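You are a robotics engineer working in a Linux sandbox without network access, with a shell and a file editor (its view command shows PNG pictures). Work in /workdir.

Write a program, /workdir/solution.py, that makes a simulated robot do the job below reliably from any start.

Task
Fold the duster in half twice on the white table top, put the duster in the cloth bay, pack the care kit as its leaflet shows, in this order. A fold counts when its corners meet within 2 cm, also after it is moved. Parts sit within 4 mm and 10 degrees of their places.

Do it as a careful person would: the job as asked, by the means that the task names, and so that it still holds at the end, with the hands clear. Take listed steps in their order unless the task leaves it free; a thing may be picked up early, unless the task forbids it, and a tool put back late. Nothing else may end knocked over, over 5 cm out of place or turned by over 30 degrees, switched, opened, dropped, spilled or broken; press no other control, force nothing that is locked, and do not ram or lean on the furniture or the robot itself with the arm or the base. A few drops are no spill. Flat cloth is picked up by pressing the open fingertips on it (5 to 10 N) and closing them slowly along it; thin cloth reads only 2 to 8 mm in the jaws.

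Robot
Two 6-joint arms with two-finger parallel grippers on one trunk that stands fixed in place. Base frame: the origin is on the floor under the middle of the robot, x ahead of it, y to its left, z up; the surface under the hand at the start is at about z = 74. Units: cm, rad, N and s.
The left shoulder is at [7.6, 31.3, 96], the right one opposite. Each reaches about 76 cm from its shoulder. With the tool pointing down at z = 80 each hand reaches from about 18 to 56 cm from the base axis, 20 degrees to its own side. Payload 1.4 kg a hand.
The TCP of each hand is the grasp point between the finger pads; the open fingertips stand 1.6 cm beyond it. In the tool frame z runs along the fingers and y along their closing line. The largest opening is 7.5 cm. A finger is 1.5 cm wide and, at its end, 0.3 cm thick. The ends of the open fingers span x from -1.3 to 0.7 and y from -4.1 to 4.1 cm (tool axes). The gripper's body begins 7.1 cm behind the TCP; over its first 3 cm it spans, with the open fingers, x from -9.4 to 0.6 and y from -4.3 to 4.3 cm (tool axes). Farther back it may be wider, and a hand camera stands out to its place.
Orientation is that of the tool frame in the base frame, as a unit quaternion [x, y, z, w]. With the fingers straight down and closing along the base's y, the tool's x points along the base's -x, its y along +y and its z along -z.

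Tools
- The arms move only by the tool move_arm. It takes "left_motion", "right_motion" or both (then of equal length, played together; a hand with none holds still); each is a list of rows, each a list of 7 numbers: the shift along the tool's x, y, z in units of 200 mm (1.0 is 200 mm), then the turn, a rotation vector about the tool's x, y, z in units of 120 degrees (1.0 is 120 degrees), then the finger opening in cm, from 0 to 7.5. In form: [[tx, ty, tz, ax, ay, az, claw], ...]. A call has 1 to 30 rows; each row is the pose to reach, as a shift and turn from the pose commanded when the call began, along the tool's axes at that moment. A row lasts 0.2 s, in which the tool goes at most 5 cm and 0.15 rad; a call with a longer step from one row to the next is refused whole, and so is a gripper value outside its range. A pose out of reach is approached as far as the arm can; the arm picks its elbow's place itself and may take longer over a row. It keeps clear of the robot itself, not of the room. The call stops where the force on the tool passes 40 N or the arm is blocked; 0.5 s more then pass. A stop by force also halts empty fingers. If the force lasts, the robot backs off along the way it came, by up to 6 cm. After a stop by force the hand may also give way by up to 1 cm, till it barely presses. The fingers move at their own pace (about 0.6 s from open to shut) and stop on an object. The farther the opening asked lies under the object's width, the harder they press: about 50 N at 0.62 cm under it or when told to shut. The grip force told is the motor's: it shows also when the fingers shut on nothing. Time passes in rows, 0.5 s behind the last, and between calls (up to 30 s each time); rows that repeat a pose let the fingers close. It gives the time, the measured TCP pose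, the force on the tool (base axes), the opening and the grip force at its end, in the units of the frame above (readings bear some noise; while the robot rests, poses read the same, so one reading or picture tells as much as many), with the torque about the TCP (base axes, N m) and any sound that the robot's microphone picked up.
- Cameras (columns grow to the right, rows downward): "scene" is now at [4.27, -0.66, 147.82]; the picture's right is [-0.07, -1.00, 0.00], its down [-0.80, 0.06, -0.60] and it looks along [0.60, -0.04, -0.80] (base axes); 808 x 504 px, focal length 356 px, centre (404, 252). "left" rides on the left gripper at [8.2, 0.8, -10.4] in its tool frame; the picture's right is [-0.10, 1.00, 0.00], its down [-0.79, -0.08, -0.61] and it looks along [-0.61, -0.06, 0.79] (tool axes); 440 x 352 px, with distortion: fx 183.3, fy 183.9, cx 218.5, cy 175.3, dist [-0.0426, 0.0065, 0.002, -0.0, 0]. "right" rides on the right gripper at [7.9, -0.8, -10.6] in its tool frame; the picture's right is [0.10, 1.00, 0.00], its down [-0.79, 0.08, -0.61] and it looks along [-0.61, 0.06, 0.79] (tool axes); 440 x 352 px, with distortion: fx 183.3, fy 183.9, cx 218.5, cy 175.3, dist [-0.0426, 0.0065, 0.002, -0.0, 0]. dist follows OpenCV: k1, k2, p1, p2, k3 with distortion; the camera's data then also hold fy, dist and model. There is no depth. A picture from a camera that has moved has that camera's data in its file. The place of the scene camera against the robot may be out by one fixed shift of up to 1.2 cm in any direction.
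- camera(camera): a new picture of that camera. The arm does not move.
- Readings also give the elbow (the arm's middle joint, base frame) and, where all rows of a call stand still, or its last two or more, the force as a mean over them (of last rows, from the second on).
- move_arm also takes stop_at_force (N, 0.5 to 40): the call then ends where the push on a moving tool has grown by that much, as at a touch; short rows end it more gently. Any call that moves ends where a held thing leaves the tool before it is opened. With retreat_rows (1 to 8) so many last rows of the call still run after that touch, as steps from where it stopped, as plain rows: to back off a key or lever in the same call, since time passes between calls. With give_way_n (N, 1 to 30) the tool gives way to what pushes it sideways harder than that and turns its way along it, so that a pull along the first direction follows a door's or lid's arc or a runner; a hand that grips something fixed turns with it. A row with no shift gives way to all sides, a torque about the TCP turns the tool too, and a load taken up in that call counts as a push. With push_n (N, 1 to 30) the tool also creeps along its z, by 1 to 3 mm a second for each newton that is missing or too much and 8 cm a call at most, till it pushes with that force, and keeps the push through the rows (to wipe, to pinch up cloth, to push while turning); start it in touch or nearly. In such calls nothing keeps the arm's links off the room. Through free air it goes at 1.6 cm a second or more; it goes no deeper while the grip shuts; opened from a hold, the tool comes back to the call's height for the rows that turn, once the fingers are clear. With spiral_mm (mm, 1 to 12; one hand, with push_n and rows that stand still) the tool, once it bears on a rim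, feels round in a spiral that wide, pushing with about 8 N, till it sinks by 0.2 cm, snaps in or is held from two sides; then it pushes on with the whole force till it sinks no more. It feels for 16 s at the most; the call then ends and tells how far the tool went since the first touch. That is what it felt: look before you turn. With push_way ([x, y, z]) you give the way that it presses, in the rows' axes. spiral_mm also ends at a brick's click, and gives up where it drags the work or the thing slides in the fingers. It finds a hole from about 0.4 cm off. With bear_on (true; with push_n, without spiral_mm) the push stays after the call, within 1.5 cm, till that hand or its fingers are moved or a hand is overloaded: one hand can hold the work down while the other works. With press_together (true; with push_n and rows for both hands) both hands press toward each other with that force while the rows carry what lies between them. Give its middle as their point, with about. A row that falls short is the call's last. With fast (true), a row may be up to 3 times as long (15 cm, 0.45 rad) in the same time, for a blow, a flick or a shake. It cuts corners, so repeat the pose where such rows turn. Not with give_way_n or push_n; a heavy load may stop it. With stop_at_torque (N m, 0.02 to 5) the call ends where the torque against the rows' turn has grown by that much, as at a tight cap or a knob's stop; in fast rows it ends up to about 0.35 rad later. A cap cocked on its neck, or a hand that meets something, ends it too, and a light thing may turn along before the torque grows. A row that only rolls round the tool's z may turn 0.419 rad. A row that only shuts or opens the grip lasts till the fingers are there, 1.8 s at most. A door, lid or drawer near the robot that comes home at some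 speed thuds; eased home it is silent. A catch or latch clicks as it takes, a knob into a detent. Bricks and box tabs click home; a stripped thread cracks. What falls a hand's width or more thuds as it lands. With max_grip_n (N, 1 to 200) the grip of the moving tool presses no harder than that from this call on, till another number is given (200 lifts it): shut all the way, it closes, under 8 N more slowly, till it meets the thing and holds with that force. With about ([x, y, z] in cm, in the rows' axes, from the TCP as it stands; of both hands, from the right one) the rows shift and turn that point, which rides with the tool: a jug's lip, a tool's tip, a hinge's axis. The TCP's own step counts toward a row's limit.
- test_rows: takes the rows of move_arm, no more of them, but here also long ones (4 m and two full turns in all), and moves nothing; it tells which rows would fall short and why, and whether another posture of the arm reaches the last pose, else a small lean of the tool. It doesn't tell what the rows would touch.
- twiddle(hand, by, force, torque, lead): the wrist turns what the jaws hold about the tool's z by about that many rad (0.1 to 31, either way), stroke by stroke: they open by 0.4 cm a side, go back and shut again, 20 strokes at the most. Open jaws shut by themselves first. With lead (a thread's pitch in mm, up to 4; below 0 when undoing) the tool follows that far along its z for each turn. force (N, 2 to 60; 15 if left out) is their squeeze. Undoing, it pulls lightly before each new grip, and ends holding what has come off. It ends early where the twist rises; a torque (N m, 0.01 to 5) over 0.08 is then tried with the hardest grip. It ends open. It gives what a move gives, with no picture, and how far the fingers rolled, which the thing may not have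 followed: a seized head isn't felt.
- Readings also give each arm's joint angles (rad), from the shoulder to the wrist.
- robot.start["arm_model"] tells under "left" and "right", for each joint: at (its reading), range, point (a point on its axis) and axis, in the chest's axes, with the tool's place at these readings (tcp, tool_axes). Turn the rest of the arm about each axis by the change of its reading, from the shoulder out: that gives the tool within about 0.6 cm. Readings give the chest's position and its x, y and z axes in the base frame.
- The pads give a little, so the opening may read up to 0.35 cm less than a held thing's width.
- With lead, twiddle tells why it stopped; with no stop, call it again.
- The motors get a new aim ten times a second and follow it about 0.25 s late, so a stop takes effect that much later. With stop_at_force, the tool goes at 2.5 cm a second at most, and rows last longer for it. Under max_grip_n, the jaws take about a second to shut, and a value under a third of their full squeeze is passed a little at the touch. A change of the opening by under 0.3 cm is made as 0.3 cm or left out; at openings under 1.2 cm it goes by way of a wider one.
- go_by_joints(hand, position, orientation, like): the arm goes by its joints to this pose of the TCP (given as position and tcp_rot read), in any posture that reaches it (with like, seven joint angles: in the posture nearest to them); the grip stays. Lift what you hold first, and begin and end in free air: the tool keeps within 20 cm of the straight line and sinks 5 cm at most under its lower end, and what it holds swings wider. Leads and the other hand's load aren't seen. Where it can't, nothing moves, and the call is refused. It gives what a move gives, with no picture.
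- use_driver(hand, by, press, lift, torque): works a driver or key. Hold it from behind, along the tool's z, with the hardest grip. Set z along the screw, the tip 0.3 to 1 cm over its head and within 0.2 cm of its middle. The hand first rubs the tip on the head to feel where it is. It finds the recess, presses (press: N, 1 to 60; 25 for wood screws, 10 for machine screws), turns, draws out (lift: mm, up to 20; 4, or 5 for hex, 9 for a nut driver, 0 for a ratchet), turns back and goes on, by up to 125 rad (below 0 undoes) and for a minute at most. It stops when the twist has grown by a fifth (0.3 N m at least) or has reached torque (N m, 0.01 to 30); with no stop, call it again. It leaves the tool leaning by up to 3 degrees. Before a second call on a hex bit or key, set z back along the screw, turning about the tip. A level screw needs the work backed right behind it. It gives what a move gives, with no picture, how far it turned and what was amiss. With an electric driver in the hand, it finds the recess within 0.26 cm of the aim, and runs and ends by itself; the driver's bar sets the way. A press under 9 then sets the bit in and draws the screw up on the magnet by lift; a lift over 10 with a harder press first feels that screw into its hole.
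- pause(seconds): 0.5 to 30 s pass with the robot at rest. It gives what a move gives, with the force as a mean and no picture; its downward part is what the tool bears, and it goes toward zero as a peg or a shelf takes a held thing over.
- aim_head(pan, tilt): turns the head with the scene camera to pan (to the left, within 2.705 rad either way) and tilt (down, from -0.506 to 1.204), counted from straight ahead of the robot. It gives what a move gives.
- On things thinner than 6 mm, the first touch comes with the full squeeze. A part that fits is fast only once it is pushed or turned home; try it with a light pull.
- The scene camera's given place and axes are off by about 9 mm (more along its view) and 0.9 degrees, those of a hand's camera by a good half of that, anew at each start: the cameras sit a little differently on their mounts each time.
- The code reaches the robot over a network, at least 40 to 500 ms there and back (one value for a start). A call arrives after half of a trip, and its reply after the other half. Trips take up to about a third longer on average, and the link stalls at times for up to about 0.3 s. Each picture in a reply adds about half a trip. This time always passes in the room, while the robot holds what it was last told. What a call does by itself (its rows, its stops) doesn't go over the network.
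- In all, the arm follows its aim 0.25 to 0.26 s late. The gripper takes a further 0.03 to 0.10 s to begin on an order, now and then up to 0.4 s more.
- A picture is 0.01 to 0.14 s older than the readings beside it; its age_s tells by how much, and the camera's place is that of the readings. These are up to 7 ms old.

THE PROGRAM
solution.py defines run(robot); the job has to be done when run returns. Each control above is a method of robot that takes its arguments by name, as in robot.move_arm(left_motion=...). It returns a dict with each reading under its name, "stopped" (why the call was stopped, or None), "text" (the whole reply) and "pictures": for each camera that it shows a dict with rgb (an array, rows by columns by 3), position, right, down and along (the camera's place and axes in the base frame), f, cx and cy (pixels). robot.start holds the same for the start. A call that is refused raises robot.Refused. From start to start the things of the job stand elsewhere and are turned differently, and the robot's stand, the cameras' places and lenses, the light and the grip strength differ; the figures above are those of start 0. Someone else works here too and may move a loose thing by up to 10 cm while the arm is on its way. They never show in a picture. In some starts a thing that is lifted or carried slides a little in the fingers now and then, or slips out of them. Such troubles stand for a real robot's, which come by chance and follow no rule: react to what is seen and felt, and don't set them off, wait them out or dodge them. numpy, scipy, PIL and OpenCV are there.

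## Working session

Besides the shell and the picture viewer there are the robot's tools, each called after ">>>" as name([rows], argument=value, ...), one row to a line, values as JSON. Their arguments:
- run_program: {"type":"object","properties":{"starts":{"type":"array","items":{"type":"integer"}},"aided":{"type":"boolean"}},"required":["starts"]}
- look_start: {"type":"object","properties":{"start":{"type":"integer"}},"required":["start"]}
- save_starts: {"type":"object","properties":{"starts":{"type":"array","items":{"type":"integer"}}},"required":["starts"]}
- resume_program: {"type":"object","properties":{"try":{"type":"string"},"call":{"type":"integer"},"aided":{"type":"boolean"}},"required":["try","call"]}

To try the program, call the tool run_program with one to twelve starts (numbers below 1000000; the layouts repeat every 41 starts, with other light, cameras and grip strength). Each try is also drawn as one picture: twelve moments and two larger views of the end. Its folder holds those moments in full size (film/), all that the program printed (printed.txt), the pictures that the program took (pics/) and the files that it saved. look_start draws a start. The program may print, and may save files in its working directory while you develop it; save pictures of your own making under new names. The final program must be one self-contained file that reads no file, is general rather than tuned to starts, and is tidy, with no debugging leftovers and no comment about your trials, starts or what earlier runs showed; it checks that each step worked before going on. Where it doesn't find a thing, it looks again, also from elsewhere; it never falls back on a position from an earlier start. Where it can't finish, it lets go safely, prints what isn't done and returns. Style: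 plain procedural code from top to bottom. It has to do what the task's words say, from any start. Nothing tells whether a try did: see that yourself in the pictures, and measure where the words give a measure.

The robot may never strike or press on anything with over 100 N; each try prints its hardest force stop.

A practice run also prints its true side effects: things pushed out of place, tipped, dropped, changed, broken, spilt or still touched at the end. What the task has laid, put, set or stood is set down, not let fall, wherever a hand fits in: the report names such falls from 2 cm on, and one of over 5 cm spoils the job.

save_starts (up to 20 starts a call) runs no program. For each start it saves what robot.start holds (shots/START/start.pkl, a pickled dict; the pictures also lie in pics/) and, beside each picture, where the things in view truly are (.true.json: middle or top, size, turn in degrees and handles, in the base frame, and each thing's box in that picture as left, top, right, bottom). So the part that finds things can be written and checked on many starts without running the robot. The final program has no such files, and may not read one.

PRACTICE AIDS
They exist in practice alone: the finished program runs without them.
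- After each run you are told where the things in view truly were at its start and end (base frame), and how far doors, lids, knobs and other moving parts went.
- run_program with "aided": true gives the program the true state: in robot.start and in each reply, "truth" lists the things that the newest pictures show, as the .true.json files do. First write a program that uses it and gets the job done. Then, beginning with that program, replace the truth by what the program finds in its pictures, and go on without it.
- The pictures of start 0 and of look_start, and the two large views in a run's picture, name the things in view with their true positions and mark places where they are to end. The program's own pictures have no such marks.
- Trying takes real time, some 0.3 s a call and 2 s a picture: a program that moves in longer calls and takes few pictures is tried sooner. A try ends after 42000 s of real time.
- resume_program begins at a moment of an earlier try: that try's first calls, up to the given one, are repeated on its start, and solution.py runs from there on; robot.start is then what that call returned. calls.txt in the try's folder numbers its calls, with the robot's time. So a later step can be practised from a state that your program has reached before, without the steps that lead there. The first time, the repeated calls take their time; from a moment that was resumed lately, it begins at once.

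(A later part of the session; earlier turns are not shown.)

```bash
cd /workdir/dev && sed -n 1,345p d_parts.py | cut -c1-220
```

```text
# ---------------------------------------------------------------- what stands where

SEEN = 0.3


def find_table(view):
    """The middle of the table top: its outline is tried round about the caddy and the duster."""
    spots = grid(S["caddy"][0][:2] + [0, 18], S["caddy"][0][:2] + [26, 46], 0.5)
    return best_pose(TABLE, [view], spots, TABLE_Z, [np.eye(3)])[1][0][:2]


def block(low, high):
    """An obstacle (pose, half sizes, is round) that is square to the base frame."""
    low, high = np.array(low, float), np.array(high, float)
    return ((low + high) / 2, np.eye(3)), (high - low) / 2, False


def obstacles(without=()):
    """Everything that a hand has to keep off, by name."""
    x, y = S["table"]
    things = {name: (pose, PARTS[name]["size"] / 2, PARTS[name]["round"]) for name, pose in S["parts"].items()}
    things["caddy"] = (raised(S["caddy"], 1.55), np.append(CADDY_HALF, 1.55), False)
    things["bay"] = (chain(S["caddy"], (np.array([BAY_X, 0, 2.0]), np.eye(3))), np.array([11.0, 11.0, 2.0]), False)
    things["plate"] = block((-20, -PLATE[1], 78), PLATE - [0.5, 0, 0.5])
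    things["leaflet"] = block((x + 8, y - 54, 70), (x + 34, y + 1, 101))
    things["next table"] = block((0, y + 61, 70), (x + 40, y + 120, 78))
    if S["duster"] is not None:
        things["duster"] = S["duster"]
    return {name: thing for name, thing in things.items() if name not in without}


def distances(points, thing):
    (p, R), half, is_round = thing
    q = (points - p) @ R
    over = np.abs(q) - half
    if is_round:
        over = np.stack([np.hypot(q[..., 0], q[..., 1]) - half[0], over[..., 2]], -1)
    return np.linalg.norm(np.maximum(over, 0), axis=-1) + np.minimum(over.max(-1), 0)


def clearance(points, things):
    return min(float(distances(points, thing).min()) for thing in things.values())


def hand_points(opening):
    """Points on the fingers, the gripper's body and its camera, in tool axes."""
    body = [[-4.4 + 5 * math.cos(a), 5 * math.sin(a), z] for a in np.arange(10) * math.pi / 5
            for z in (-7.1, -10.0, -14.0, -18.0)]
    rail = [[x, y, -7.1] for x in (0.6, -2.0, -4.5, -7.0) for y in np.linspace(-7, 7, 7)]
    camera = [[8.6 + x, y, -11.4 + z] for x in (-1.7, 1.7) for y in (-2.2, 0, 2.2) for z in (-1.7, 1.7)]
    return np.vstack([finger_points(opening, 1), finger_points(opening, -1), body, rail, camera, [[4.0, 0, -11.0]]])


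def placed(points, pose):
    return pose[0] + points @ pose[1].T


def table_spots(step, border):
    x, y = S["table"]
    return grid((max(x - 34 + border, 17), y - 59 + border), (x + 34 - border, y + 59 - border), step)


def is_upright(pose):
    return pose[1][2, 2] > 0.95


def search_part(name, views, near=None, stands=False):
    """Looks for the part in these pictures wherever nothing else is known to be. Gives its support and pose."""
    spots = table_spots(0.5, 1.5)
    if near is not None:
        spots = spots[np.linalg.norm(spots - near[:2], axis=1) < 6]
    places = np.column_stack([spots, np.full(len(spots), TABLE_Z + 1)])
    things = obstacles((name, "duster", "plate", "caddy", "bay"))
    free = np.min([distances(places, thing) - 2 * (key == "leaflet") for key, thing in things.items()], 0) > 0.3
    x, y, _ = ((places - S["caddy"][0]) @ S["caddy"][1]).T
    on_caddy = (np.abs(x) < CADDY_HALF[0]) & (np.abs(y) < CADDY_HALF[1])
    levels = [(TABLE_Z, ~on_caddy)]
    if not stands:
        levels += [(TABLE_Z + FOAM_Z, on_caddy & (x < BAY_X - BAY_HALF)), (TABLE_Z + 0.9, on_caddy & (x > BAY_X - BAY_HALF))]
    found = [(0.0, None)]
    for level, there in levels:
        for fallen in (False,) if stands else (False, True):
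            if (free & there).any():
                score, pose = find_part(name, views, spots[free & there], level, fallen)
                found.append((score - 0.04 * fallen - 0.1 * (level > TABLE_Z), pose))
    print("search", name, len(views), *["%.2f %s" % (a, b[0].round(1)) for a, b in found if b and a > 0.2], S["truth"].get(TN[name], {}).get("centre"))  # DEV
    return max(found, key=lambda pair: pair[0])


def overviews(spot, hand=None):
    """Two pictures of the spot by a hand's camera, from well above everything and from either side."""
    hand, views = hand or ("left" if spot[1] > -5 else "right"), []
    park(other_hand(hand))
    for side in (-0.4, 0.4):
        reach = np.clip(norm(spot[:2] - BASE[hand][:2]) - 4, 24, 42)
        p = at(BASE[hand][:2] + reach * heading(bearing(hand, spot) - side / 2), 93.0)
        p[0] = max(p[0], 27.0)
        here = S["aim"][hand]
        travel({hand: [with_room(hand, raised(here, max(0.0, 93 - here[0][2]))),
                       (p, tool(bearing(hand, spot) + side, 0.1 if reach > 30 else -0.1))]})
        views.append(look(hand))
    return views


def locate(name):
    """Finds a part that is not where it was thought to be: from the head, then from close by with a hand's camera."""
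    last = S["parts"].pop(name, None)
    park("left", "right")
    views = [look("scene")]
    middle = at(S["table"] + [-10, 25], TABLE_Z)
    spots = [None, S.pop("lost at", middle if last is None else last[0]), middle, middle - [0, 35, 0],
             middle + [-14, 12, 0], S["caddy"][0], middle + [22, 10, 0]]
    for spot in spots:
        if spot is not None:
            views += overviews(spot)
        score, pose = search_part(name, views)
        if score > 0.25:
            close = overviews(pose[0])
            score, pose = search_part(name, views[:1] + close, pose[0])
            if score > 0.42:
                S["parts"][name] = pose
                return
            views += close
    raise Failed(f"the part '{name}' is not to be found")


def check_parts():
    """Looks whether the loose parts still stand where they were, and finds those again that have been moved."""
    view = look("scene")
    for name, (p, R) in list(S["parts"].items()):
        places = np.column_stack([grid(p[:2] - 1.2, p[:2] + 1.2, 0.3), np.full(81, p[2])])
        score = float(support(PARTS[name], [view], places, R).max())
        before, at_the_time = S["shown"].get(name, (0.0, p))
        S["shown"][name] = (score, p)
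        if name not in S["packed"] and score < 0.4 * before and norm(p - at_the_time) < 0.5:
            print("moved?", name, score, before)  # DEV
            del S["shown"][name]
            locate(name)


# ---------------------------------------------------------------- planning a part's move

# The light wax sticks are carried with the fingers told to close by only this much more.
GENTLY = 0.25
GRIP_HEIGHT = {"pot": 5.2, "tin": 4.65, "bottle": 6.2, "cork": 6.0, **{stick: 5.7 for stick in STICKS}}


def grasp_of(name, pitch, crosswise):
    """The tool's pose in the part's frame, and how wide the part is between the fingers.
    At full stretch only the fingertips take it."""
    size, R = PARTS[name]["size"], tool(math.pi / 2 * crosswise, pitch)
    short = 0.22 * size[crosswise] * (pitch > 1.0)
    pad = at(-short * heading(math.pi / 2 * crosswise), GRIP_HEIGHT[name] - 1.0 - size[2] / 2)
    return (pad - R @ [-0.3, 0, 1.0], R), size[1 - crosswise]


def variants(name, pose):
    """The poses in which the part looks the same."""
    count = 24 if PARTS[name]["round"] else 2 if name == "cork" else 4
    ends = [pose] if PARTS[name]["round"] or is_upright(pose) else [pose, (pose[0], pose[1] @ rot([math.pi, 0, 0]))]
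    return [turned(end, 2 * math.pi * k / count) for end in ends for k in range(count)]


def tool_on(pose, grasp):
    """The tool's pose for this grasp of a part at pose, with the fingertips kept off the table."""
    held_at = chain(pose, grasp)
    return raised(held_at, max(0.0, TABLE_Z + 0.35 - placed(finger_points(2, 1), held_at)[:, 2].min()))


def behind_plate(held_at, point):
    """Whether the robot's plate hides the point from the camera of a hand at this pose."""
    eye = placed(np.array([8.0, 0, -10.5]), held_at)
    x, y, _ = eye + (point - eye) * (eye[2] - PLATE[2]) / (eye[2] - point[2])
    return eye[2] > PLATE[2] and x < PLATE[0] + 1.2 and abs(y) < PLATE[1]


def easiest(hand, options, grasp, opening, things, limit=math.inf):
    """Of (cost, part's pose) options the cheapest at which the hand can hold the part, clear of everything."""
    ranked = []
    for cost, pose in options:
        held_at = tool_on(pose, grasp)
        q = motor_joints(hand, *held_at)
        spare = min((q - LOW).min(), (HIGH - q).min())
        if spare > 0.04 and abs(held_at[1][2, 1]) < 0.15:
            ranked.append((cost + 0.25 * abs(q[5]) + 0.3 * abs(q[4]) + 2 * max(0.0, 0.3 - spare), pose, held_at))
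    best, points = None, hand_points(opening)
    for cost, pose, held_at in sorted(ranked, key=lambda entry: entry[0]):
        if cost >= limit:
            break
        cloud = placed(points, held_at)
        room = min(clearance(cloud, things), cloud[:, 2].min() - TABLE_Z + 0.5)
        cost += 0.8 * max(0.0, 1.5 - room)
        cost += 0.4 * behind_plate(held_at, pose[0] - 2 * UP)
        if room > 0.3 and cost < limit and has_room(hand, held_at):
            best, limit = (cost, pose), cost
    return best


def plan_move(hand, name, goals, pitches, without=()):
    """The best way for a hand to take the part and set it at one of the (cost, pose) goals, or None."""
    things, best = obstacles((name, "duster", *without)), None
    starts = [(0.0, pose) for pose in variants(name, S["parts"][name])]
    if PARTS[name]["round"] and is_upright(starts[0][1]):
        starts.append((0.0, (starts[0][1][0], rot([0, 0, bearing(hand, starts[0][1][0])]))))
    for pitch in sorted(np.radians(pitches), key=abs):
        for crosswise in (0, 1) if name == "cork" else (0,):
            grasp, width = grasp_of(name, pitch, crosswise)
            limit = (best["cost"] if best else math.inf) - abs(pitch)
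            start = easiest(hand, starts, grasp, min(width + 2.0, OPEN), things, limit)
            goal = start and easiest(hand, goals, grasp, width + 0.8, things, limit - start[0])
            if goal:
                best = {"hand": hand, "name": name, "cost": abs(pitch) + start[0] + goal[0], "grasp": grasp,
                        "width": width, "start": start[1], "goal": goal[1], "pitch": pitch}
    return best


def standing_places(name, hand, wanted, allowed):
    """(cost, pose) for standing the part on free table at one of the allowed spots, cheaper near wanted."""
    spots = table_spots(1.5, 5.5)
    spots = spots[allowed(spots) & (spots[:, 0] > 27) & (np.linalg.norm(spots - BASE[hand][:2], axis=1) < 56)]
    places = np.column_stack([spots, np.full(len(spots), TABLE_Z + 2)])
    room = np.min([distances(places, thing) for thing in obstacles((name,)).values()], 0) - PARTS[name]["size"][0] / 2
    costs = np.where(room > 2.0, 0.06 * np.linalg.norm(spots - wanted, axis=1) + 0.3 * np.maximum(0, 6 - room), np.inf)
    order = [i for i in np.argsort(costs) if np.isfinite(costs[i])]
    z = TABLE_Z + PARTS[name]["size"][2] / 2
    return [(costs[i], (at(spots[i], z), rot([0, 0, bearing(hand, spots[i]) + turn])))
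            for i in order[:16] + order[16::len(order) // 25 + 1] for turn in (0, 0.75, -0.75, math.pi / 2, -math.pi / 2)]


# ---------------------------------------------------------------- moving a part

def way_over(hand, goal, load=None):
    """The hand's way to goal: empty over the top of everything, with a load (its points) as low as is safe."""
    points, things = hand_points(S["grip"][hand]), obstacles()
    points = points if load is None else np.vstack([points, load])
    ends = (S["aim"][hand], goal)
    for level in np.arange(TABLE_Z + (13 if load is None else 2.5), TABLE_Z + 15, 1.5):
        way = [raised(pose, max(0.0, level - placed(points, pose)[:, 2].min())) for pose in ends]
        way[1:1] = [(at([30, pose[0][1]], pose[0][2]), pose[1]) for pose in way
                    if pose[0][0] < 29 and abs(pose[0][1]) < 48 and norm(goal[0][:2] - ends[0][0][:2]) > 6]
        frames = frames_along({hand: way}, 2.0)[len(frames_along({hand: way[:1]}, 2.0)):]
        if all(clearance(placed(points, frame[hand][:2]), things) > 1.4 for frame in frames):
            break
    return [raised(ends[0], 1.0), with_room(hand, way[0]), *way[1:-1], with_room(hand, way[-1]), goal]


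def go_over(hand, goal, load=None):
    return travel({hand: way_over(hand, goal, load)})


def settle(hand, goal, step=2.0):
    """Moves to goal and takes up once what the soft joints leave between the command and the pose."""
    whole = straight(hand, *goal, step=step)
    behind = goal[0] - S["pose"][hand][0]
    if whole and 0.12 < norm(behind) < 1.0:
        whole = straight(hand, goal[0] + behind, goal[1])
    return whole


def closer_look(name, view, pose, radius):
    """The part's pose in a hand's picture if it still rests the same way near pose, or is hidden there; else None."""
    shape = PARTS[name]
    if behind_plate(view["tool"], pose[0]):
        return pose
    turns = [0.0] if shape["round"] and is_upright(pose) else np.arange(-0.3, 0.31, 0.15)
    score, found = best_pose(shape, [view], grid(pose[0][:2] - radius, pose[0][:2] + radius, 0.2), pose[0][2],
                             [rot([0, 0, turn]) @ pose[1] for turn in turns], shaded=True)
    keep(view, name + "_look", shapes=[(shape, found)] if found else [])  # DEV
    print("look", name, "%.2f" % score, found and found[0] - pose[0], S["truth"].get(TN[name], {}).get("centre"))  # DEV
    return found if score > SEEN else None


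def take(plan):
    """Grips the part as planned. Gives its pose in the tool's frame, or None if it was not there or not gripped."""
    hand, name, grasp, pose = plan["hand"], plan["name"], plan["grasp"], plan["start"]
    S["grip"][hand] = min(plan["width"] + 2.0, OPEN)
    top = placed(PARTS[name]["edges"][0], pose)[:, 2].max()
    above = top + 1.0 - placed(finger_points(2, 1), tool_on(pose, grasp))[:, 2].min()
    if not go_over(hand, raised(tool_on(pose, grasp), above)):
        return None
    for radius, height in ((1.6, above), (0.6, 0.0)):
        seen = closer_look(name, look(hand), pose, radius)
        if seen is None:
            straight(hand, *raised(S["aim"][hand], above - height))
            return None
        pose = S["parts"][name] = seen
        goal = tool_on(pose, grasp)
        if height and norm(goal[0][:2] - S["pose"][hand][0][:2]) > 0.3:
            straight(hand, *raised(goal, height))
        if (height or norm(goal[0] - S["pose"][hand][0]) > 0.15) and not settle(hand, goal):
            straight(hand, *raised(S["aim"][hand], above))
            return None
    set_grip([hand], [plan["width"] + 0.8, plan["width"] + 0.3, 0.0, 0.0])
    st(hand, "gripped")  # DEV
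    if not holds(plan):
        let_go_of(plan)
        return None
    if name in STICKS:
        S["grip"][hand] = gap(hand) - GENTLY
    view = look(hand)
    return in_hand(plan, view, centred(name, chain(inverse(view["tool"]), pose)))


def centred(name, held):
    """The part's pose in the tool's frame once the pads have centred and squared it."""
    p, R = held
    closing = R[1] * [1, 1, 0] if PARTS[name]["round"] else np.round(R[1])
    return p * [1, 0, 1], rot(np.cross(R @ unit(closing), [0, 1, 0])) @ R


def holds(plan):
    return abs(gap(plan["hand"]) - plan["width"]) < 0.7


def let_go_of(plan, by=1.6):
    """Opens the fingers and lifts them clear of the part."""
    hand = plan["hand"]
    set_grip([hand], [min(plan["width"] + extra, OPEN) for extra in (0.3, by, by)])
    travel({hand: [raised(S["aim"][hand], 4.0 if plan["name"] != "bottle" else 8.0)]}, step=2.0)


def in_hand(plan, view, held):
    """The part's pose in the tool's frame as this picture shows it; it can slide or swing between the pads."""
    shape, down = PARTS[plan["name"]], -view["tool"][1][2] * [1, 0, 1]
    views = [dict(unhidden(view, placed(held[0], view["tool"])), pose=S["fix"][plan["hand"]]["mount"])]
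    slides = np.array([down * slide + [x, 0, 0] for x, slide in grid((-0.15, 0.0), (0.15, 1.8), 0.15)])
    best = (float(support(shape, views, held[0][None], held[1], shaded=True)[0]) + 0.08, held)
    for swing in (0.0, -0.06, 0.06, -0.13, 0.13, -0.22, 0.22):
        p, R = chain((TIP / 2, rot([0, swing, 0])), (held[0] - TIP / 2, held[1]))
        scores = support(shape, views, p + slides, R, shaded=True) - 0.1 * np.linalg.norm(slides, axis=1)
        p, R = fit_pose(shape, views, (p + slides[scores.argmax()], R), [0.06, 0.02, 0.1, 0, 0.02, 0.005], (2, 1.5))
        score = support(shape, views, p[None], R, shaded=True)[0] - 0.12 * norm(p - held[0]) - 0.6 * abs(swing)
        best = max(best, (float(score), (p, R)), key=lambda pair: pair[0])
    print("in hand", "%.2f" % best[0], held[0], best[1][0] - held[0], np.degrees(rotvec(best[1][1] @ held[1].T)))  # DEV
    return best[1]


def carry(plan, held, goal):
    """Carries the part till it is at the pose goal. Tells whether it is still in the hand."""
    hand, name = plan["hand"], plan["name"]
    S["parts"].pop(name, None)
    load = placed(PARTS[name]["edges"][0][::4], held)
    for _ in range(2):
```

```bash
cd /workdir/dev && sed -n 345,680p d_parts.py | cut -c1-240
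```

```text
    for _ in range(2):
        if go_over(hand, chain(goal, inverse(held)), load) and holds(plan):
            return True
        if not holds(plan):
            break
    S["lost at"] = S["pose"][hand][0]
    return False


def stand(plan, held):
    """Carries the part to its goal on the table and sets it down."""
    hand, name, goal = plan["hand"], plan["name"], plan["goal"]
    if not carry(plan, held, raised(goal, 2.0)):
        return False
    held = in_hand(plan, look(hand), held)
    travel({hand: [chain(raised(goal, height), inverse(held)) for height in (1.0, 0.4, 0.0, -0.3)]}, step=1.0)
    st(hand, "stood")  # DEV
    S["parts"][name] = (at(chain(S["pose"][hand], held)[0], goal[0][2]), goal[1])
    let_go_of(plan)
    return True


def shift_part(hand, name, wanted, allowed):
    """Stands the part elsewhere, first moving a part that is in the way. Tells whether there was a way to try."""
    pitches = (-45, -30, -15, 0, 10, 20, 30, 40, 48, 53, 57, 58.5, 63)
    goals = standing_places(name, hand, wanted, allowed)
    plan = plan_move(hand, name, goals, pitches)
    loose = [other for other in S["parts"] if other != name and other not in S["packed"]]
    unhindered = plan or plan_move(hand, name, goals, pitches, loose)
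    if plan is None and unhindered:
        cloud, spot = placed(hand_points(OPEN), tool_on(unhindered["start"], unhindered["grasp"])), S["parts"][name][0]
        for other in sorted(loose, key=lambda other: distances(cloud, obstacles()[other]).min())[:3]:
            goals = standing_places(other, hand, S["table"] + [-15, 48], lambda spots: (
                np.linalg.norm(spots[:, None] - cloud[::8, :2], axis=2).min(1) > 8) & (spots[:, 1] > spot[1]))
            plan = plan or plan_move(hand, other, goals, pitches)
    if plan is None:
        return False
    if hand == "left" and S["aim"]["right"][0][1] > -25 or hand == "right" and S["aim"]["left"][0][1] < 45:
        park(other_hand(hand))
    print("shift", hand, plan["name"], "pitch %.0f cost %.2f" % (np.degrees(plan["pitch"]), plan["cost"]), plan["start"][0], plan["goal"][0])  # DEV
    held = take(plan)
    if held is None or not stand(plan, held):
        put_back(plan, held) if held is not None and holds(plan) else locate(plan["name"])
    return True


# ---------------------------------------------------------------- packing

POCKET_PITCHES = (0, 5, 10, 15, 20, -8, -15)
LAST_BIT = 1.05


def pocket_pose(name):
    x, y = ROUND_POCKETS[name][:2] if name in ROUND_POCKETS else (FRONT_ROW_X, S["stick pockets"].get(name, 0.0))
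    seat = np.array([x, y, FLOOR_Z + PARTS[name]["size"][2] / 2])
    return chain(S["caddy"], (seat, rot([0, 0, math.pi / 2])))


def pocket_goals(name):
    """The part's poses in its pocket; for want of room it may be let go to slide down the last bit by itself."""
    return [(0.5 * short, raised(pose, short)) for pose in variants(name, pocket_pose(name))
            for short in ((0.0, LAST_BIT) if name in STICKS else (0.0,))]


def pockets_in_reach(shift):
    """Whether, with the caddy shifted so, the right hand could set each part in next to the earlier ones."""
    actual = {key: S[key] for key in ("caddy", "parts")}
    S.update(caddy=(S["caddy"][0] + at(shift, 0), S["caddy"][1]), parts={})
    for name in PARTS:
        grasps = (grasp_of(name, pitch, crosswise) for pitch in np.radians(POCKET_PITCHES)
                  for crosswise in ((0, 1) if name == "cork" else (0,)))
        if not any(easiest("right", pocket_goals(name), grasp, width + 0.8, obstacles()) for grasp, width in grasps):
            print("pocket out of reach", name, shift)  # DEV
            break
        S["parts"][name] = pocket_pose(name)
    all_in = len(S["parts"]) == len(PARTS)
    S.update(actual)
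    return all_in


def locate_caddy():
    """Finds the caddy anew; the packed parts have gone along with it."""
    park("right")
    views = [look("scene")]
    score, pose = find_caddy(views)
    if score < SEEN or norm(pose[0] - S["caddy"][0]) > 0.5:
        spot = (S["caddy"] if score < SEEN else pose)[0]
        score, pose = find_caddy(views + overviews(spot, "right"))
        if score < SEEN:
            raise Failed("the caddy is not to be found")
        S["caddy"] = pose
        S["parts"].update({name: pocket_pose(name) for name in S["packed"]})
    print("caddy", score, pose[0], np.degrees(rotvec(pose[1])[2]), S["truth"].get("care kit caddy", {}).get("centre"))  # DEV


def push_caddy(wall, towards, yaw, pitch, distance):
    """Pushes on a point of the caddy's wall with both open fingertips; wall, towards and yaw are in its frame."""
    R, way = S["caddy"][1] @ tool(yaw, pitch), S["caddy"][1] @ at(heading(towards), 0)
    fingers = finger_points(OPEN, 1)[:16] @ R.T
    touch = placed(at(wall, 1.4), S["caddy"]) - way * (fingers @ way).max() - UP * fingers[:, 2].min()
    S["grip"]["right"] = OPEN
    if go_over("right", (touch - 1.2 * way + UP * 4, R)):
        straight("right", touch - 1.2 * way, step=1.5)
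        straight("right", touch + way * distance, step=0.6)
        behind = float((S["aim"]["right"][0] - S["pose"]["right"][0]) @ way)
        straight("right", touch + way * (distance + min(behind + 0.2, 2.2)), step=0.4, rest=1)
        st("right", "pushed")  # DEV
        straight("right", S["pose"]["right"][0] - 1.3 * way, step=1.0)
    locate_caddy()


def slide_caddy_sideways(y):
    for _ in range(3):
        by = y - S["caddy"][0][1]
        if abs(by) > 1.2:
            side = math.copysign(1, by)
            push_caddy((0, -side * CADDY_HALF[1]), side * math.pi / 2, -math.pi / 2, 0.0 if by > 0 else 0.6, abs(by))


def bring_pockets_in_reach():
    """Where the front pockets lie too close to the robot, pushes the empty caddy a little way off."""
    shifts = [(0, 0), (1.5, 0), (3, 0)] + [(3, -aside) for aside in (2.5, 5, 7.5, 10, 12.5)]
    ahead, aside = next((shift for shift in shifts if pockets_in_reach(np.array(shift) - [0.7, 0])), shifts[-1])
    print("shift caddy", ahead, aside)  # DEV
    slide_caddy_sideways(S["caddy"][0][1] + aside)
    if ahead:
        push_caddy((BAY_X + BAY_HALF, 0), 0.0, 0.0, 0.6, ahead)


def read_labels(views):
    """Which stick belongs in which pocket, from the colours of the labels in front of the pockets."""
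    spots = placed(np.array([[LABEL_X, y, FOAM_Z] for y in STICK_POCKETS_Y]), S["caddy"])
    votes = np.zeros((4, 4))
    for view in views:
        pixels = project(view, spots)
        votes += [sample(likeness(view, stick), pixels) * sample(view["free"], pixels, 0) for stick in STICKS]
    print("labels", votes)  # DEV
    return {STICKS[i]: STICK_POCKETS_Y[j] for i, j in zip(*linear_sum_assignment(-votes))}


def leaving_out(view, clouds):
    """The same picture without what these clouds of points cover."""
    covered = np.zeros_like(view["free"])
    for points in clouds:
        ahead = points[(points - view["pose"][0]) @ view["pose"][1][:, 2] > 1.0]
        if len(ahead):
            cv2.fillPoly(covered, [cv2.convexHull(np.int32(project(view, ahead) + 0.5))], 1)
    return dict(view, free=view["free"] * (1 - cv2.dilate(covered, np.ones((7, 7), np.uint8))))


def above_foam(name):
    return upper_part(PARTS[name], FOAM_Z - FLOOR_Z - PARTS[name]["size"][2] / 2 - 0.1)


def packed_clouds():
    return [placed(above_foam(name)["edges"][0], S["parts"][name]) for name in S["packed"]]


def unhidden(view, point):
    """The same picture without the packed parts that stand nearer to the camera than this point."""
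    eye = view["pose"][0][:2]
    return leaving_out(view, [cloud for cloud in packed_clouds() if norm(cloud.mean(0)[:2] - eye) < norm(point[:2] - eye) - 1])


def caddy_from(view):
    """The caddy's pose as this close picture shows it, or None if it is no longer there."""
    def support_of(pose):
        return support(CADDY, [view], pose[0][None], pose[1], shaded=True)[0]

    p, R = S["caddy"]
    places = np.array([p + at(shift, z) for shift in grid((-1.6, -1.6), (1.6, 1.6), 0.2) for z in (-0.35, 0.0, 0.35)])
    likely = places[np.argsort(-support(CADDY, [view], places, R, shaded=True))[:4]]
    pose = max((fit_pose(CADDY, [view], (place, R), [0.5, 0.5, 0.2, 0.004, 0.004, 0.015], (7, 4, 2, 1.5))
                for place in (p, *likely)), key=support_of)
    print("caddy_from %.2f" % support_of(pose))  # DEV
    return pose if support_of(pose) > 0.25 else None


def height_in_pocket(name, view):
    """How far above its seat the picture shows the part in its pocket, or None if it is not there."""
    view = unhidden(view, pocket_pose(name)[0])
    p, R = chain(caddy_from(leaving_out(view, packed_clouds())) or S["caddy"], chain(inverse(S["caddy"]), pocket_pose(name)))
    heights = np.arange(-0.3, 3.0, 0.15)
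    scores = np.max([support(above_foam(name), [view], p + [x, y, 0] + heights[:, None] * UP, R, shaded=True)
                     for x, y in grid((-0.1, -0.1), (0.1, 0.1), 0.1)], 0) - 0.05 * np.maximum(heights - 0.3, 0)
    print("in pocket", name, "%.2f at %.2f" % (scores.max(), heights[scores.argmax()]), "low %.2f" % scores[:6].max())  # DEV
    keep(view, name + "_in", shapes=[(above_foam(name), (p + heights[scores.argmax()] * UP, R))])  # DEV
    return heights[scores.argmax()] if scores.max() > 0.15 else None


# The way of a part's lowest corner into the pocket's corner: two shifts, the height over the foam, the share of tilt.
ENTRY = [(-0.25, -0.25, 0.7, 1), (-0.25, -0.25, 0.3, 1), (-0.25, -0.25, 0.0, 1), (-0.25, -0.25, -0.3, 1), (-0.25, -0.25, -0.5, 1),
         (0.0, -0.25, -0.55, 1), (0.3, -0.25, -0.55, 1), (0.6, -0.2, -0.55, 1), (0.45, 0.1, -0.6, 1),
         (0.35, 0.4, -0.6, 1), (0.3, 0.65, -0.65, 1), (0.3, 0.45, -0.8, 0.9), (0.3, 0.3, -1.0, 0.7),
         (0.2, 0.2, -1.2, 0.45), (0.1, 0.1, -1.4, 0.2), (0, 0, -1.6, 0), (0, 0, -1.6, 0)]


def entry_way(name, goal, lean):
    """The part's poses on the way into the pocket: tilted towards lean, its low corner is guided by the walls."""
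    size = PARTS[name]["size"]
    corner = at(lean * size[:2] * (0.35 if PARTS[name]["round"] else 0.5), -size[2] / 2)
    tilt = np.cross(UP, at(lean * np.maximum(0.28 / size[:2], 0.05), 0))
    return [chain(goal, (corner + at(lean * [a, b], FOAM_Z - FLOOR_Z + height) - rot(tilt * share) @ corner,
                         rot(tilt * share))) for a, b, height, share in ENTRY]


def leans_for(plan, held, goal):
    """The sides towards which the hand has room to tilt the part, the best first."""
    hand, things, ranked = plan["hand"], obstacles((plan["name"],)), []
    for lean in np.array([(1, 1), (-1, -1), (1, -1), (-1, 1)]):
        way = [chain(pose, inverse(held)) for pose in entry_way(plan["name"], goal, lean)[::3]]
        room = min(clearance(placed(hand_points(plan["width"]), pose), things) for pose in way)
        if room > 0.2 and min(margin(hand, *pose) for pose in way) > 0.02 and accepted({hand: way[1:4]}):
            ranked.append((-min(room, 1.0), len(ranked), lean))
    print("leans", ranked)  # DEV
    return [lean for _, _, lean in sorted(ranked)] or [np.zeros(2)]


def line_up(plan, held, seat, lean):
    """Brings the part to the start of its way in by the hand's camera. Gives the tool's way and the part's hold."""
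    hand, name = plan["hand"], plan["name"]
    held = in_hand(plan, look(hand), held)
    for _ in range(4):
        view = look(hand)
        caddy = caddy_from(leaving_out(view, packed_clouds() + [placed(PARTS[name]["edges"][0], chain(view["tool"], held))]))
        if caddy is None:
            return None, held
        way = [chain(pose, inverse(held)) for pose in entry_way(name, chain(caddy, seat), lean)]
        off = np.append(way[0][0] - view["tool"][0], rotvec(way[0][1] @ view["tool"][1].T))
        keep(view, name + "_servo", shapes=[(CADDY, caddy), (PARTS[name], chain(view["tool"], held))], k=2)  # DEV
        T = S["truth"]  # DEV
        if TN[name] in T and "care kit caddy" in T:  # DEV
            print("servo", name, off[:3], np.degrees(off[3:]), "caddy", caddy[0] - S["caddy"][0], "err", np.array(T[TN[name]]["centre"]) - T["care kit caddy"]["centre"] + [0, 0, 1.7] - chain(view["tool"], held)[0] + caddy[0], T["care kit ca
        if norm(off[:3] * [1, 1, 0.5]) < 0.18 and norm(off[3:]) < 0.025:
            break
        straight(hand, *nudged(S["aim"][hand], off))
    return way, held


def insert(plan, held):
    """Carries the part over its pocket and sets it in. Tells whether it is in; if not, it may still be held."""
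    hand, name, depth = plan["hand"], plan["name"], FOAM_Z - FLOOR_Z
    goal = (pocket_pose(name)[0], plan["goal"][1])
    seat, rest = chain(inverse(S["caddy"]), goal), LAST_BIT - (plan["goal"][0] - goal[0])[2]
    if not carry(plan, held, raised(goal, depth + 1.6)):
        return False
    for lean in (leans_for(plan, held, goal) * 6)[:6]:
        way, held = line_up(plan, held, seat, lean)
        if way is None:
            break
        lag = 0.5 * (S["aim"][hand][0] - S["pose"][hand][0])
        play(rows_through([{hand: (p + lag, R, 0.0)} for p, R in way[1:]]))
        above = S["pose"][hand][0][2] - way[-1][0][2]
        st(hand, "entered %s %.2f" % (lean, above))  # DEV
        if holds(plan) and above < 0.7:
            if rest > 0.5:
                straight(hand, *raised(S["aim"][hand], -rest - 0.45), step=0.5, rest=1)
                st(hand, "home %.2f" % (S["pose"][hand][0][2] - way[-1][0][2] + rest))  # DEV
            let_go_of(plan, 0.9)
            return True
        if not holds(plan):
            S["lost at"] = S["pose"][hand][0]
            break
        straight(hand, *raised(way[-1], 3.2))
    return False


def put_back(plan, held):
    """Stands a part that could not be brought to its goal on free table."""
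    hand, name = plan["hand"], plan["name"]
    goals = standing_places(name, hand, S["pose"][hand][0][:2], lambda spots: spots[:, 1] > S["caddy"][0][1])
    choice = easiest(hand, goals, plan["grasp"], plan["width"] + 0.8, obstacles((name,)))
    if choice is None or not stand(dict(plan, goal=choice[1]), held):
        if holds(plan):
            raise Failed(f"there is no way to set the part '{name}' down")
        locate(name)


def handy(spots):
    """Which of these spots the right hand reaches with its fingers straight down."""
    return (np.linalg.norm(spots - BASE["right"][:2], axis=1) < 46) & (spots[:, 1] > S["caddy"][0][1])


def pack(name):
    """Gets the part into its pocket; the left hand first passes it over where the right one cannot reach it."""
    relay = np.array([max(30.0, S["table"][0] - 27), -8.0])
    for _ in range(10):
        park("left")
        if S["aim"]["right"][0][1] > S["caddy"][0][1] + 12:
            park("right")
        check_parts()
        if name not in S["parts"]:
            locate(name)
        plan = plan_move("right", name, pocket_goals(name), POCKET_PITCHES)
        if plan is None:
            hands = ("left", "right") if S["parts"][name][0][1] > 3 else ("right", "left")
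            if not any(shift_part(hand, name, relay - [0, 8 * (hand == "right")], handy) for hand in hands):
                locate(name)
            continue
        print("insert", name, "pitch %.0f cost %.2f" % (np.degrees(plan["pitch"]), plan["cost"]), plan["start"][0], np.degrees(angle_of(-chain(plan["goal"], plan["grasp"])[1][:, 0])).round(), plan["goal"][0][2] - pocket_pose(name)[0][2])  #
        held = take(plan)
        if held is not None and insert(plan, held):
            height = height_in_pocket(name, look("right"))
            if height is None:
                heights = [height_in_pocket(name, view) for view in overviews(pocket_pose(name)[0], "right")]
                height = min((height for height in heights if height is not None), default=None)
            S["parts"][name] = raised(pocket_pose(name), height or 0.0)
            if height is not None and height < 0.7:
                S["parts"][name] = pocket_pose(name)
                S["packed"].append(name)
                return
            if height is None:
                locate(name)
        elif held is not None and holds(plan):
            put_back(plan, held)
            locate_caddy()
        else:
            locate(name)
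    raise Failed(f"the part '{name}' is not in its pocket")


def survey_things(views):
    """Finds the caddy, the table and the parts in the survey's pictures."""
    views = [studied(view) for view in views]
    score, S["caddy"] = find_caddy([view for view in views if view["name"] != "left"])
    if score < SEEN:
        raise Failed("the caddy is not to be found")
    S.update(table=find_table(views[0]), parts={}, packed=[], shown={}, duster=None)
    S["stick pockets"] = read_labels([view for view in views if view["name"] == "right"])
    print("caddy", score, S["caddy"][0], "table", S["table"], S["stick pockets"])  # DEV
    for name in PARTS:
        score, pose = search_part(name, [view for view in views if view["name"] != "right"], stands=True)
        if score > SEEN:
            S["parts"][name] = pose
        if score < 0.45:
            attempt(f"finding the part '{name}'", locate, name)
```

```bash
cd /workdir/dev && grep -n "def closing" -A12 e_cloth_v9.py | cut -c1-200; grep -n "def bear_evenly" -A28 e_cloth_v9.py | cut -c1-200; grep -n "^def " dbg2.py dbg3.py dbg4.py
```

```text
295:def closing(hand, inward, openings):
296-    """The hand's poses while its fingers close, the one on the inward side keeping its place."""
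297-    p, R = S["aim"][hand]
298-    inner = R[:, 1] * np.sign(R[:2, 1] @ inward) / 2 * S.get("share", 0)
299-    return [(p + inner * (openings[0] - now) - UP * 0.04 * (k + 1), R, float(now)) for k, now in enumerate(openings)]
300-
301-
302-def pinch(holds, opening, force):
303-    """Pinches up the cloth as planned and lifts it a little."""
304-    poses = {hand: hold["pose"] for hand, hold in holds.items()}
305-    if not play(rows_through([{hand: (*raised(pose, up), opening) for hand, pose in poses.items()} for up in (3.0, 1.2, 0.8)], 3.0)):
306-        raise LostHold
307-    behind = {hand: np.clip(S["aim"][hand][0] - S["pose"][hand][0], -0.8, 0.8) for hand in poses}
270:def bear_evenly(poses, opening, force):
271-    """Presses the open fingertips down at these poses and rolls the hands till both tips bear alike."""
272-    shifts = {hand: -give_of(hand, pose) for hand, pose in poses.items()}
273-    turns = {hand: at(0.025 * left_of(heading(bearing(hand, p))), 0) for hand, (p, R) in poses.items()}
274-    gains, levers = {hand: 0.02 for hand in poses}, {hand: 0.0 for hand in poses}
275-    for rows in (7, 3, 3, 3, 3, 3):
276-        press([{hand: (S["aim"][hand][0] + at(shifts[hand] * share, -0.04 * (k + 1)),
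277-                       rot(turns[hand] * share) @ S["aim"][hand][1], opening) for hand in poses}
278-               for k, share in enumerate(np.linspace(0, 1, rows) if rows > 3 else np.ones(rows))], force)
279-        bearing_well = []
280-        for hand, pose in poses.items():
281-            axis = unit(np.cross(pose[1][:, 1], UP))
282-            twist, load = axis @ S["last"][hand + "_wrist_torque"], S["last"][hand + "_ft_force"][2]
283-            lever = np.clip(100 * twist / max(load, 3.0) / (opening / 2), -1, 1)
284-            gains[hand] *= 0.55 if lever * levers[hand] < -0.1 else 1.0
285-            shifts[hand], turns[hand] = 0.5 * (placed(TIP, pose) - tip_of(hand))[:2], gains[hand] * lever * axis
286-            levers[hand] = lever
287-            bearing_well.append(abs(lever) < 0.45 and load > 0.7 * force)
288-            print("   bear", hand, "%.2f" % lever, load, -2 * shifts[hand])  # DEV
289-        if all(bearing_well):
290-            break
291-    for hand, pose in poses.items():
292-        S["felt table"][hand] = TABLE_Z + np.clip((tip_of(hand) - placed(TIP, pose))[2] - 0.1, -0.7, 0.7)
293-
294-
295-def closing(hand, inward, openings):
296-    """The hand's poses while its fingers close, the one on the inward side keeping its place."""
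297-    p, R = S["aim"][hand]
298-    inner = R[:, 1] * np.sign(R[:2, 1] @ inward) / 2 * S.get("share", 0)
dbg2.py:5:def print(*a):
dbg2.py:11:def tr():
dbg2.py:14:def keep(cam,tag,pts=(),shapes=(),k=1):
dbg2.py:23:def snap(name='scene',tag=''):
dbg2.py:25:def st(h,tag=''):
dbg2.py:27:def top(tag='',cam=None,pts=(),k=7,c=None):
dbg2.py:40:def dist():
dbg2.py:43:def dump(tag):
dbg3.py:2:def top(tag='',cam=None,outline=None,k=6,c=None,pts=()):
dbg3.py:20:def gauge():
dbg3.py:24:def dists():
dbg3.py:27:def near_corner(p):
dbg3.py:30:def resume(robot,run,tag):
dbg3.py:33:def mark(tag):
dbg3.py:35:def watch(hand, tag):
dbg3.py:37:def pairs(ahead):
dbg3.py:41:def variant():
dbg3.py:46:def set_layers(outline):
dbg3.py:52:def layers(ahead):
dbg3.py:57:def sample_view(view,tag,ahead):
dbg3.py:62:def strip_err(ahead):
dbg3.py:69:def side_view(hand,corner,ahead,yaw,pitch,tag):
dbg3.py:74:def samples1(end,ahead):
dbg3.py:77:def samples2(end,ahead,width):
dbg3.py:80:def ironed(hand,tip,outward):
dbg4.py:2:def uvz(p):
dbg4.py:7:def state(tag):
dbg4.py:12:def set_layers(U):
dbg4.py:18:def samples2(tag, O=None, U=None):
dbg4.py:24:def packet_views(outline):
dbg4.py:35:def samples1(end, ahead):
dbg4.py:43:def hanging(tag, hands):
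dbg4.py:49:def patted(tag, corners):
dbg4.py:56:def samples3(tag):
dbg4.py:60:def tent(tag, ahead):
dbg4.py:68:def near_corner3(p):
dbg4.py:72:def show(tag, a):
dbg4.py:81:def more_views(hand, corner):
```

```bash
cd /workdir/runs && ls -d 184* ; grep -n "insert white" 184_start19/log.txt; awk '/insert white/{f=1} f' 184_start19/log.txt | grep -v "^caddy_from\|^in hand" | cut -c1-210 | head -70
```

```text
184_start0
184_start10
184_start12
184_start15
184_start19
184_start2
184_start22
184_start25
184_start28
184_start4
184_start6
184_start8
1145:2571.6 insert white pitch 0 cost 1.18 [27.7  -8.47 77.  ] -90.0 0.0
1194:2644.1 insert white pitch 0 cost 1.12 [ 36.65 -26.39  77.  ] -90.0 0.0
1249:2719.3 insert white pitch 0 cost 1.12 [ 36.68 -26.41  77.  ] -90.0 0.0
1306:2796.3 insert white pitch 0 cost 1.12 [ 36.74 -26.33  77.  ] -90.0 0.0
1357:2868.8 insert white pitch 0 cost 1.12 [ 36.69 -26.38  77.  ] -90.0 0.0
1408:2941.6 insert white pitch 0 cost 1.12 [ 36.72 -26.34  77.  ] -90.0 0.0
1459:3014.4 insert white pitch 0 cost 1.12 [ 36.69 -26.36  77.  ] -90.0 0.0
2571.6 insert white pitch 0 cost 1.18 [27.7  -8.47 77.  ] -90.0 0.0
2577.3 look white 0.52 [-0.16 -0.08 -0.  ] [29.0, -8.8, 77.0]
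2579.9 look white 0.59 [-0.25 -0.17 -0.  ] [29.0, -8.8, 77.0]
2582.6 gripped right p [27.01 -8.89 79.71] aim [27.02 -8.85 79.7 ] F [0.6, -0.2, -0.4] T [0.01, 0.02, 0.03] gap 1.83 51.6 None
2582.6 in hand 0.31 [-0.33  0.    2.71] [0. 0. 0.] [0. 0. 0.]
2589.3 leans [(-0.9945271622660644, 0, array([-1, -1])), (-0.9945271622660644, 1, array([ 1, -1]))]
2589.3 in hand 0.49 [-0.33  0.    2.71] [0. 0. 0.] [0. 0. 0.]
2589.3 caddy_from 0.84
2589.3 servo white [-0.71  0.16 -1.43] [-8.53 -8.25 -0.91] caddy [-0.09 -0.72 -0.49] err [ 0.41 -0.31 -0.55] [38.7, -44.5, 75.7]
2590.9 caddy_from 0.84
2590.9 servo white [ 0.35 -0.19  0.4 ] [-0.61 -0.71  0.25] caddy [ 0.11 -0.78 -0.21] err [ 0.46 -0.36 -0.28] [38.7, -44.5, 75.7]
2591.9 caddy_from 0.83
2591.9 servo white [ 0.12 -0.08  0.01] [0.01 0.09 0.28] caddy [ 0.14 -0.75 -0.29] err [ 0.53 -0.36 -0.38] [38.7, -44.5, 75.7]
2595.9 entered [-1 -1] 1.63 right p [ 23.4  -35.96  82.53] aim [ 23.09 -35.87  80.94] F [-3.6, -0.3, 22.1] T [-0.25, 0.41, -0.04] gap 1.83 52.2 None
2596.8 in hand 0.58 [-0.33  0.    2.71] [0. 0. 0.] [0. 0. 0.]
2596.8 caddy_from 0.85
2596.8 servo white [-0.57 -0.64 -0.72] [ 7.81 -8.67 -0.16] caddy [-0.02 -0.55 -0.45] err [ 0.35 -0.23 -0.52] [38.8, -44.5, 75.7]
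2598.2 caddy_from 0.88
2598.2 servo white [-0.16  0.29 -0.21] [ 0.86 -0.11 -0.32] caddy [ 0.04 -0.62 -0.33] err [ 0.38 -0.22 -0.34] [38.8, -44.5, 75.7]
2599.2 caddy_from 0.86
2599.2 servo white [ 0.17 -0.04  0.1 ] [-0.42 -0.11  0.09] caddy [ 0.06 -0.54 -0.44] err [ 0.31 -0.2  -0.45] [38.8, -44.5, 75.7]
2603.2 entered [ 1 -1] 1.75 right p [ 23.2  -35.51  82.55] aim [ 23.06 -35.55  80.79] F [-4.5, -1.9, 22.4] T [-0.24, 0.05, -0.02] gap 1.83 51.1 None
2604.2 in hand 0.61 [-0.33  0.    2.71] [0. 0. 0.] [0. 0. 0.]
2604.2 caddy_from 0.84
2604.2 servo white [-0.62  0.29 -0.75] [-9.36 -9.13  0.02] caddy [-0.06 -0.55 -0.4 ] err [ 0.3  -0.24 -0.45] [38.8, -44.5, 75.7]
2605.5 caddy_from 0.84
2605.5 servo white [ 0.01 -0.05  0.  ] [-0.05 -0.13  0.33] caddy [ 0.14 -0.81 -0.24] err [ 0.4  -0.4  -0.37] [38.8, -44.5, 75.7]
2609.5 entered [-1 -1] 1.59 right p [ 23.32 -35.96  82.53] aim [ 23.05 -35.87  80.91] F [-6.2, -1.5, 22.8] T [-0.3, 0.05, -0.07] gap 1.81 51.8 None
2610.5 in hand 0.56 [-0.33  0.    2.71] [0. 0. 0.] [0. 0. 0.]
2610.5 caddy_from 0.83
2610.5 servo white [-0.66 -0.54 -0.89] [ 7.66 -8.93  0.05] caddy [-0.02 -0.52 -0.47] err [ 0.35 -0.26 -0.48] [38.8, -44.5, 75.7]
2612.1 caddy_from 0.87
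2612.1 servo white [ 0.04  0.05 -0.12] [ 0.62 -0.03 -0.15] caddy [ 0.11 -0.61 -0.39] err [ 0.4  -0.27 -0.42] [38.8, -44.5, 75.7]
2616.2 entered [ 1 -1] 1.71 right p [ 23.17 -35.54  82.52] aim [ 23.06 -35.66  80.71] F [-3.9, -1.8, 25.7] T [-0.29, 0.13, 0.02] gap 1.81 52.6 None
2617.1 in hand 0.60 [-0.33  0.    2.71] [0. 0. 0.] [0. 0. 0.]
2617.1 caddy_from 0.83
2617.1 servo white [-0.5   0.36 -0.7 ] [-9.56 -8.82  0.05] caddy [-0.02 -0.52 -0.42] err [ 0.41 -0.18 -0.4 ] [38.8, -44.5, 75.7]
2618.4 caddy_from 0.83
2618.4 servo white [-0.06  0.01 -0.03] [-0.14  0.05 -0.02] caddy [ 0.14 -0.71 -0.24] err [ 0.41 -0.33 -0.33] [38.8, -44.5, 75.7]
2622.4 entered [-1 -1] 1.53 right p [ 23.36 -35.87  82.5 ] aim [ 23.07 -35.78  80.94] F [-2.5, -1.3, 23.7] T [-0.22, 0.39, 0.01] gap 1.81 52.4 None
2623.4 in hand 0.55 [-0.33  0.    2.71] [0. 0. 0.] [0. 0. 0.]
2623.4 caddy_from 0.84
2623.4 servo white [-0.59 -0.63 -0.79] [ 7.78 -8.95 -0.08] caddy [-0.   -0.52 -0.43] err [ 0.43 -0.24 -0.49] [38.8, -44.5, 75.7]
2624.8 caddy_from 0.87
2624.8 servo white [ 0.01  0.14 -0.06] [0.68 0.14 0.04] caddy [ 0.13 -0.59 -0.36] err [ 0.35 -0.18 -0.37] [38.8, -44.5, 75.7]
2628.8 entered [ 1 -1] 1.68 right p [ 23.23 -35.52  82.53] aim [ 23.09 -35.59  80.83] F [-4.3, -2.4, 23.9] T [-0.32, 0.16, -0.04] gap 1.81 51.7 None
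2636.4 in hand 0.30 [-0.33  0.    2.71] [0. 0. 0.] [0. 0. 0.]
2638.0 stood right p [ 36.35 -26.45  79.67] aim [ 36.19 -26.41  79.41] F [-1.7, -0.1, 1.0] T [0.04, 0.01, -0.01] gap 1.81 52.4 None
2644.1 caddy 0.6770472767024351 [ 37.62 -44.42  74.  ] -0.2420290764944007 [38.8, -44.5, 75.7]
2644.1 insert white pitch 0 cost 1.12 [ 36.65 -26.39  77.  ] -90.0 0.0
2648.6 look white 0.66 [ 0.07  0.28 -0.  ] [38.1, -26.1, 77.0]
2651.3 look white 0.64 [-0.06  0.03 -0.  ] [38.1, -26.1, 77.0]
2653.1 gripped right p [ 36.27 -26.19  79.57] aim [ 36.22 -26.11  79.43] F [-0.5, -0.3, -0.1] T [0.04, -0.02, 0.02] gap 1.83 51.9 None
2653.1 in hand 0.35 [-0.4  0.   2.6] [0. 0. 0.] [0. 0. 0.]
2660.9 leans [(-0.9237015166213717, 0, array([-1, -1])), (-0.9237015166213717, 1, array([ 1, -1]))]
2660.9 in hand 0.57 [-0.4  0.   2.6] [0. 0. 0.] [0. 0. 0.]
2660.9 caddy_from 0.84
2660.9 servo white [-0.63  0.12 -1.51] [-8.57 -8.28 -0.84] caddy [-0.04 -0.67 -0.43] err [ 0.39 -0.22 -0.5 ] [38.8, -44.5, 75.7]
2662.4 caddy_from 0.83
2662.4 servo white [ 0.38 -0.15  0.38] [-0.91 -0.39  0.23] caddy [ 0.2  -0.71 -0.23] err [ 0.48 -0.23 -0.29] [38.8, -44.5, 75.7]
2663.4 caddy_from 0.83
2663.4 servo white [ 0.24 -0.08  0.22] [ 0.39 -0.07  0.07] caddy [ 0.18 -0.72 -0.27] err [ 0.4  -0.2  -0.42] [38.8, -44.5, 75.7]
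2664.4 caddy_from 0.84
2664.4 servo white [-0.28  0.1  -0.11] [0.56 0.42 0.06] caddy [ 0.14 -0.75 -0.31] err [ 0.45 -0.23 -0.36] [38.8, -44.5, 75.7]
2669.2 entered [-1 -1] 1.60 right p [ 23.33 -35.75  82.41] aim [ 23.1  -35.67  80.77] F [-3.8, -0.8, 22.9] T [-0.29, 0.08, -0.03] gap 1.83 51.9 None
2670.2 in hand 0.58 [-0.4  0.   2.6] [0. 0. 0.] [0. 0. 0.]
2670.2 caddy_from 0.84
2670.2 servo white [-0.57 -0.6  -0.57] [ 7.76 -9.16 -0.03] caddy [ 0.01 -0.52 -0.37] err [ 0.43 -0.23 -0.38] [38.8, -44.4, 75.7]
2671.5 caddy_from 0.87
2671.5 servo white [-0.03  0.14 -0.27] [ 0.52 -0.18 -0.25] caddy [ 0.19 -0.58 -0.36] err [ 0.43 -0.3  -0.38] [38.8, -44.4, 75.7]
```

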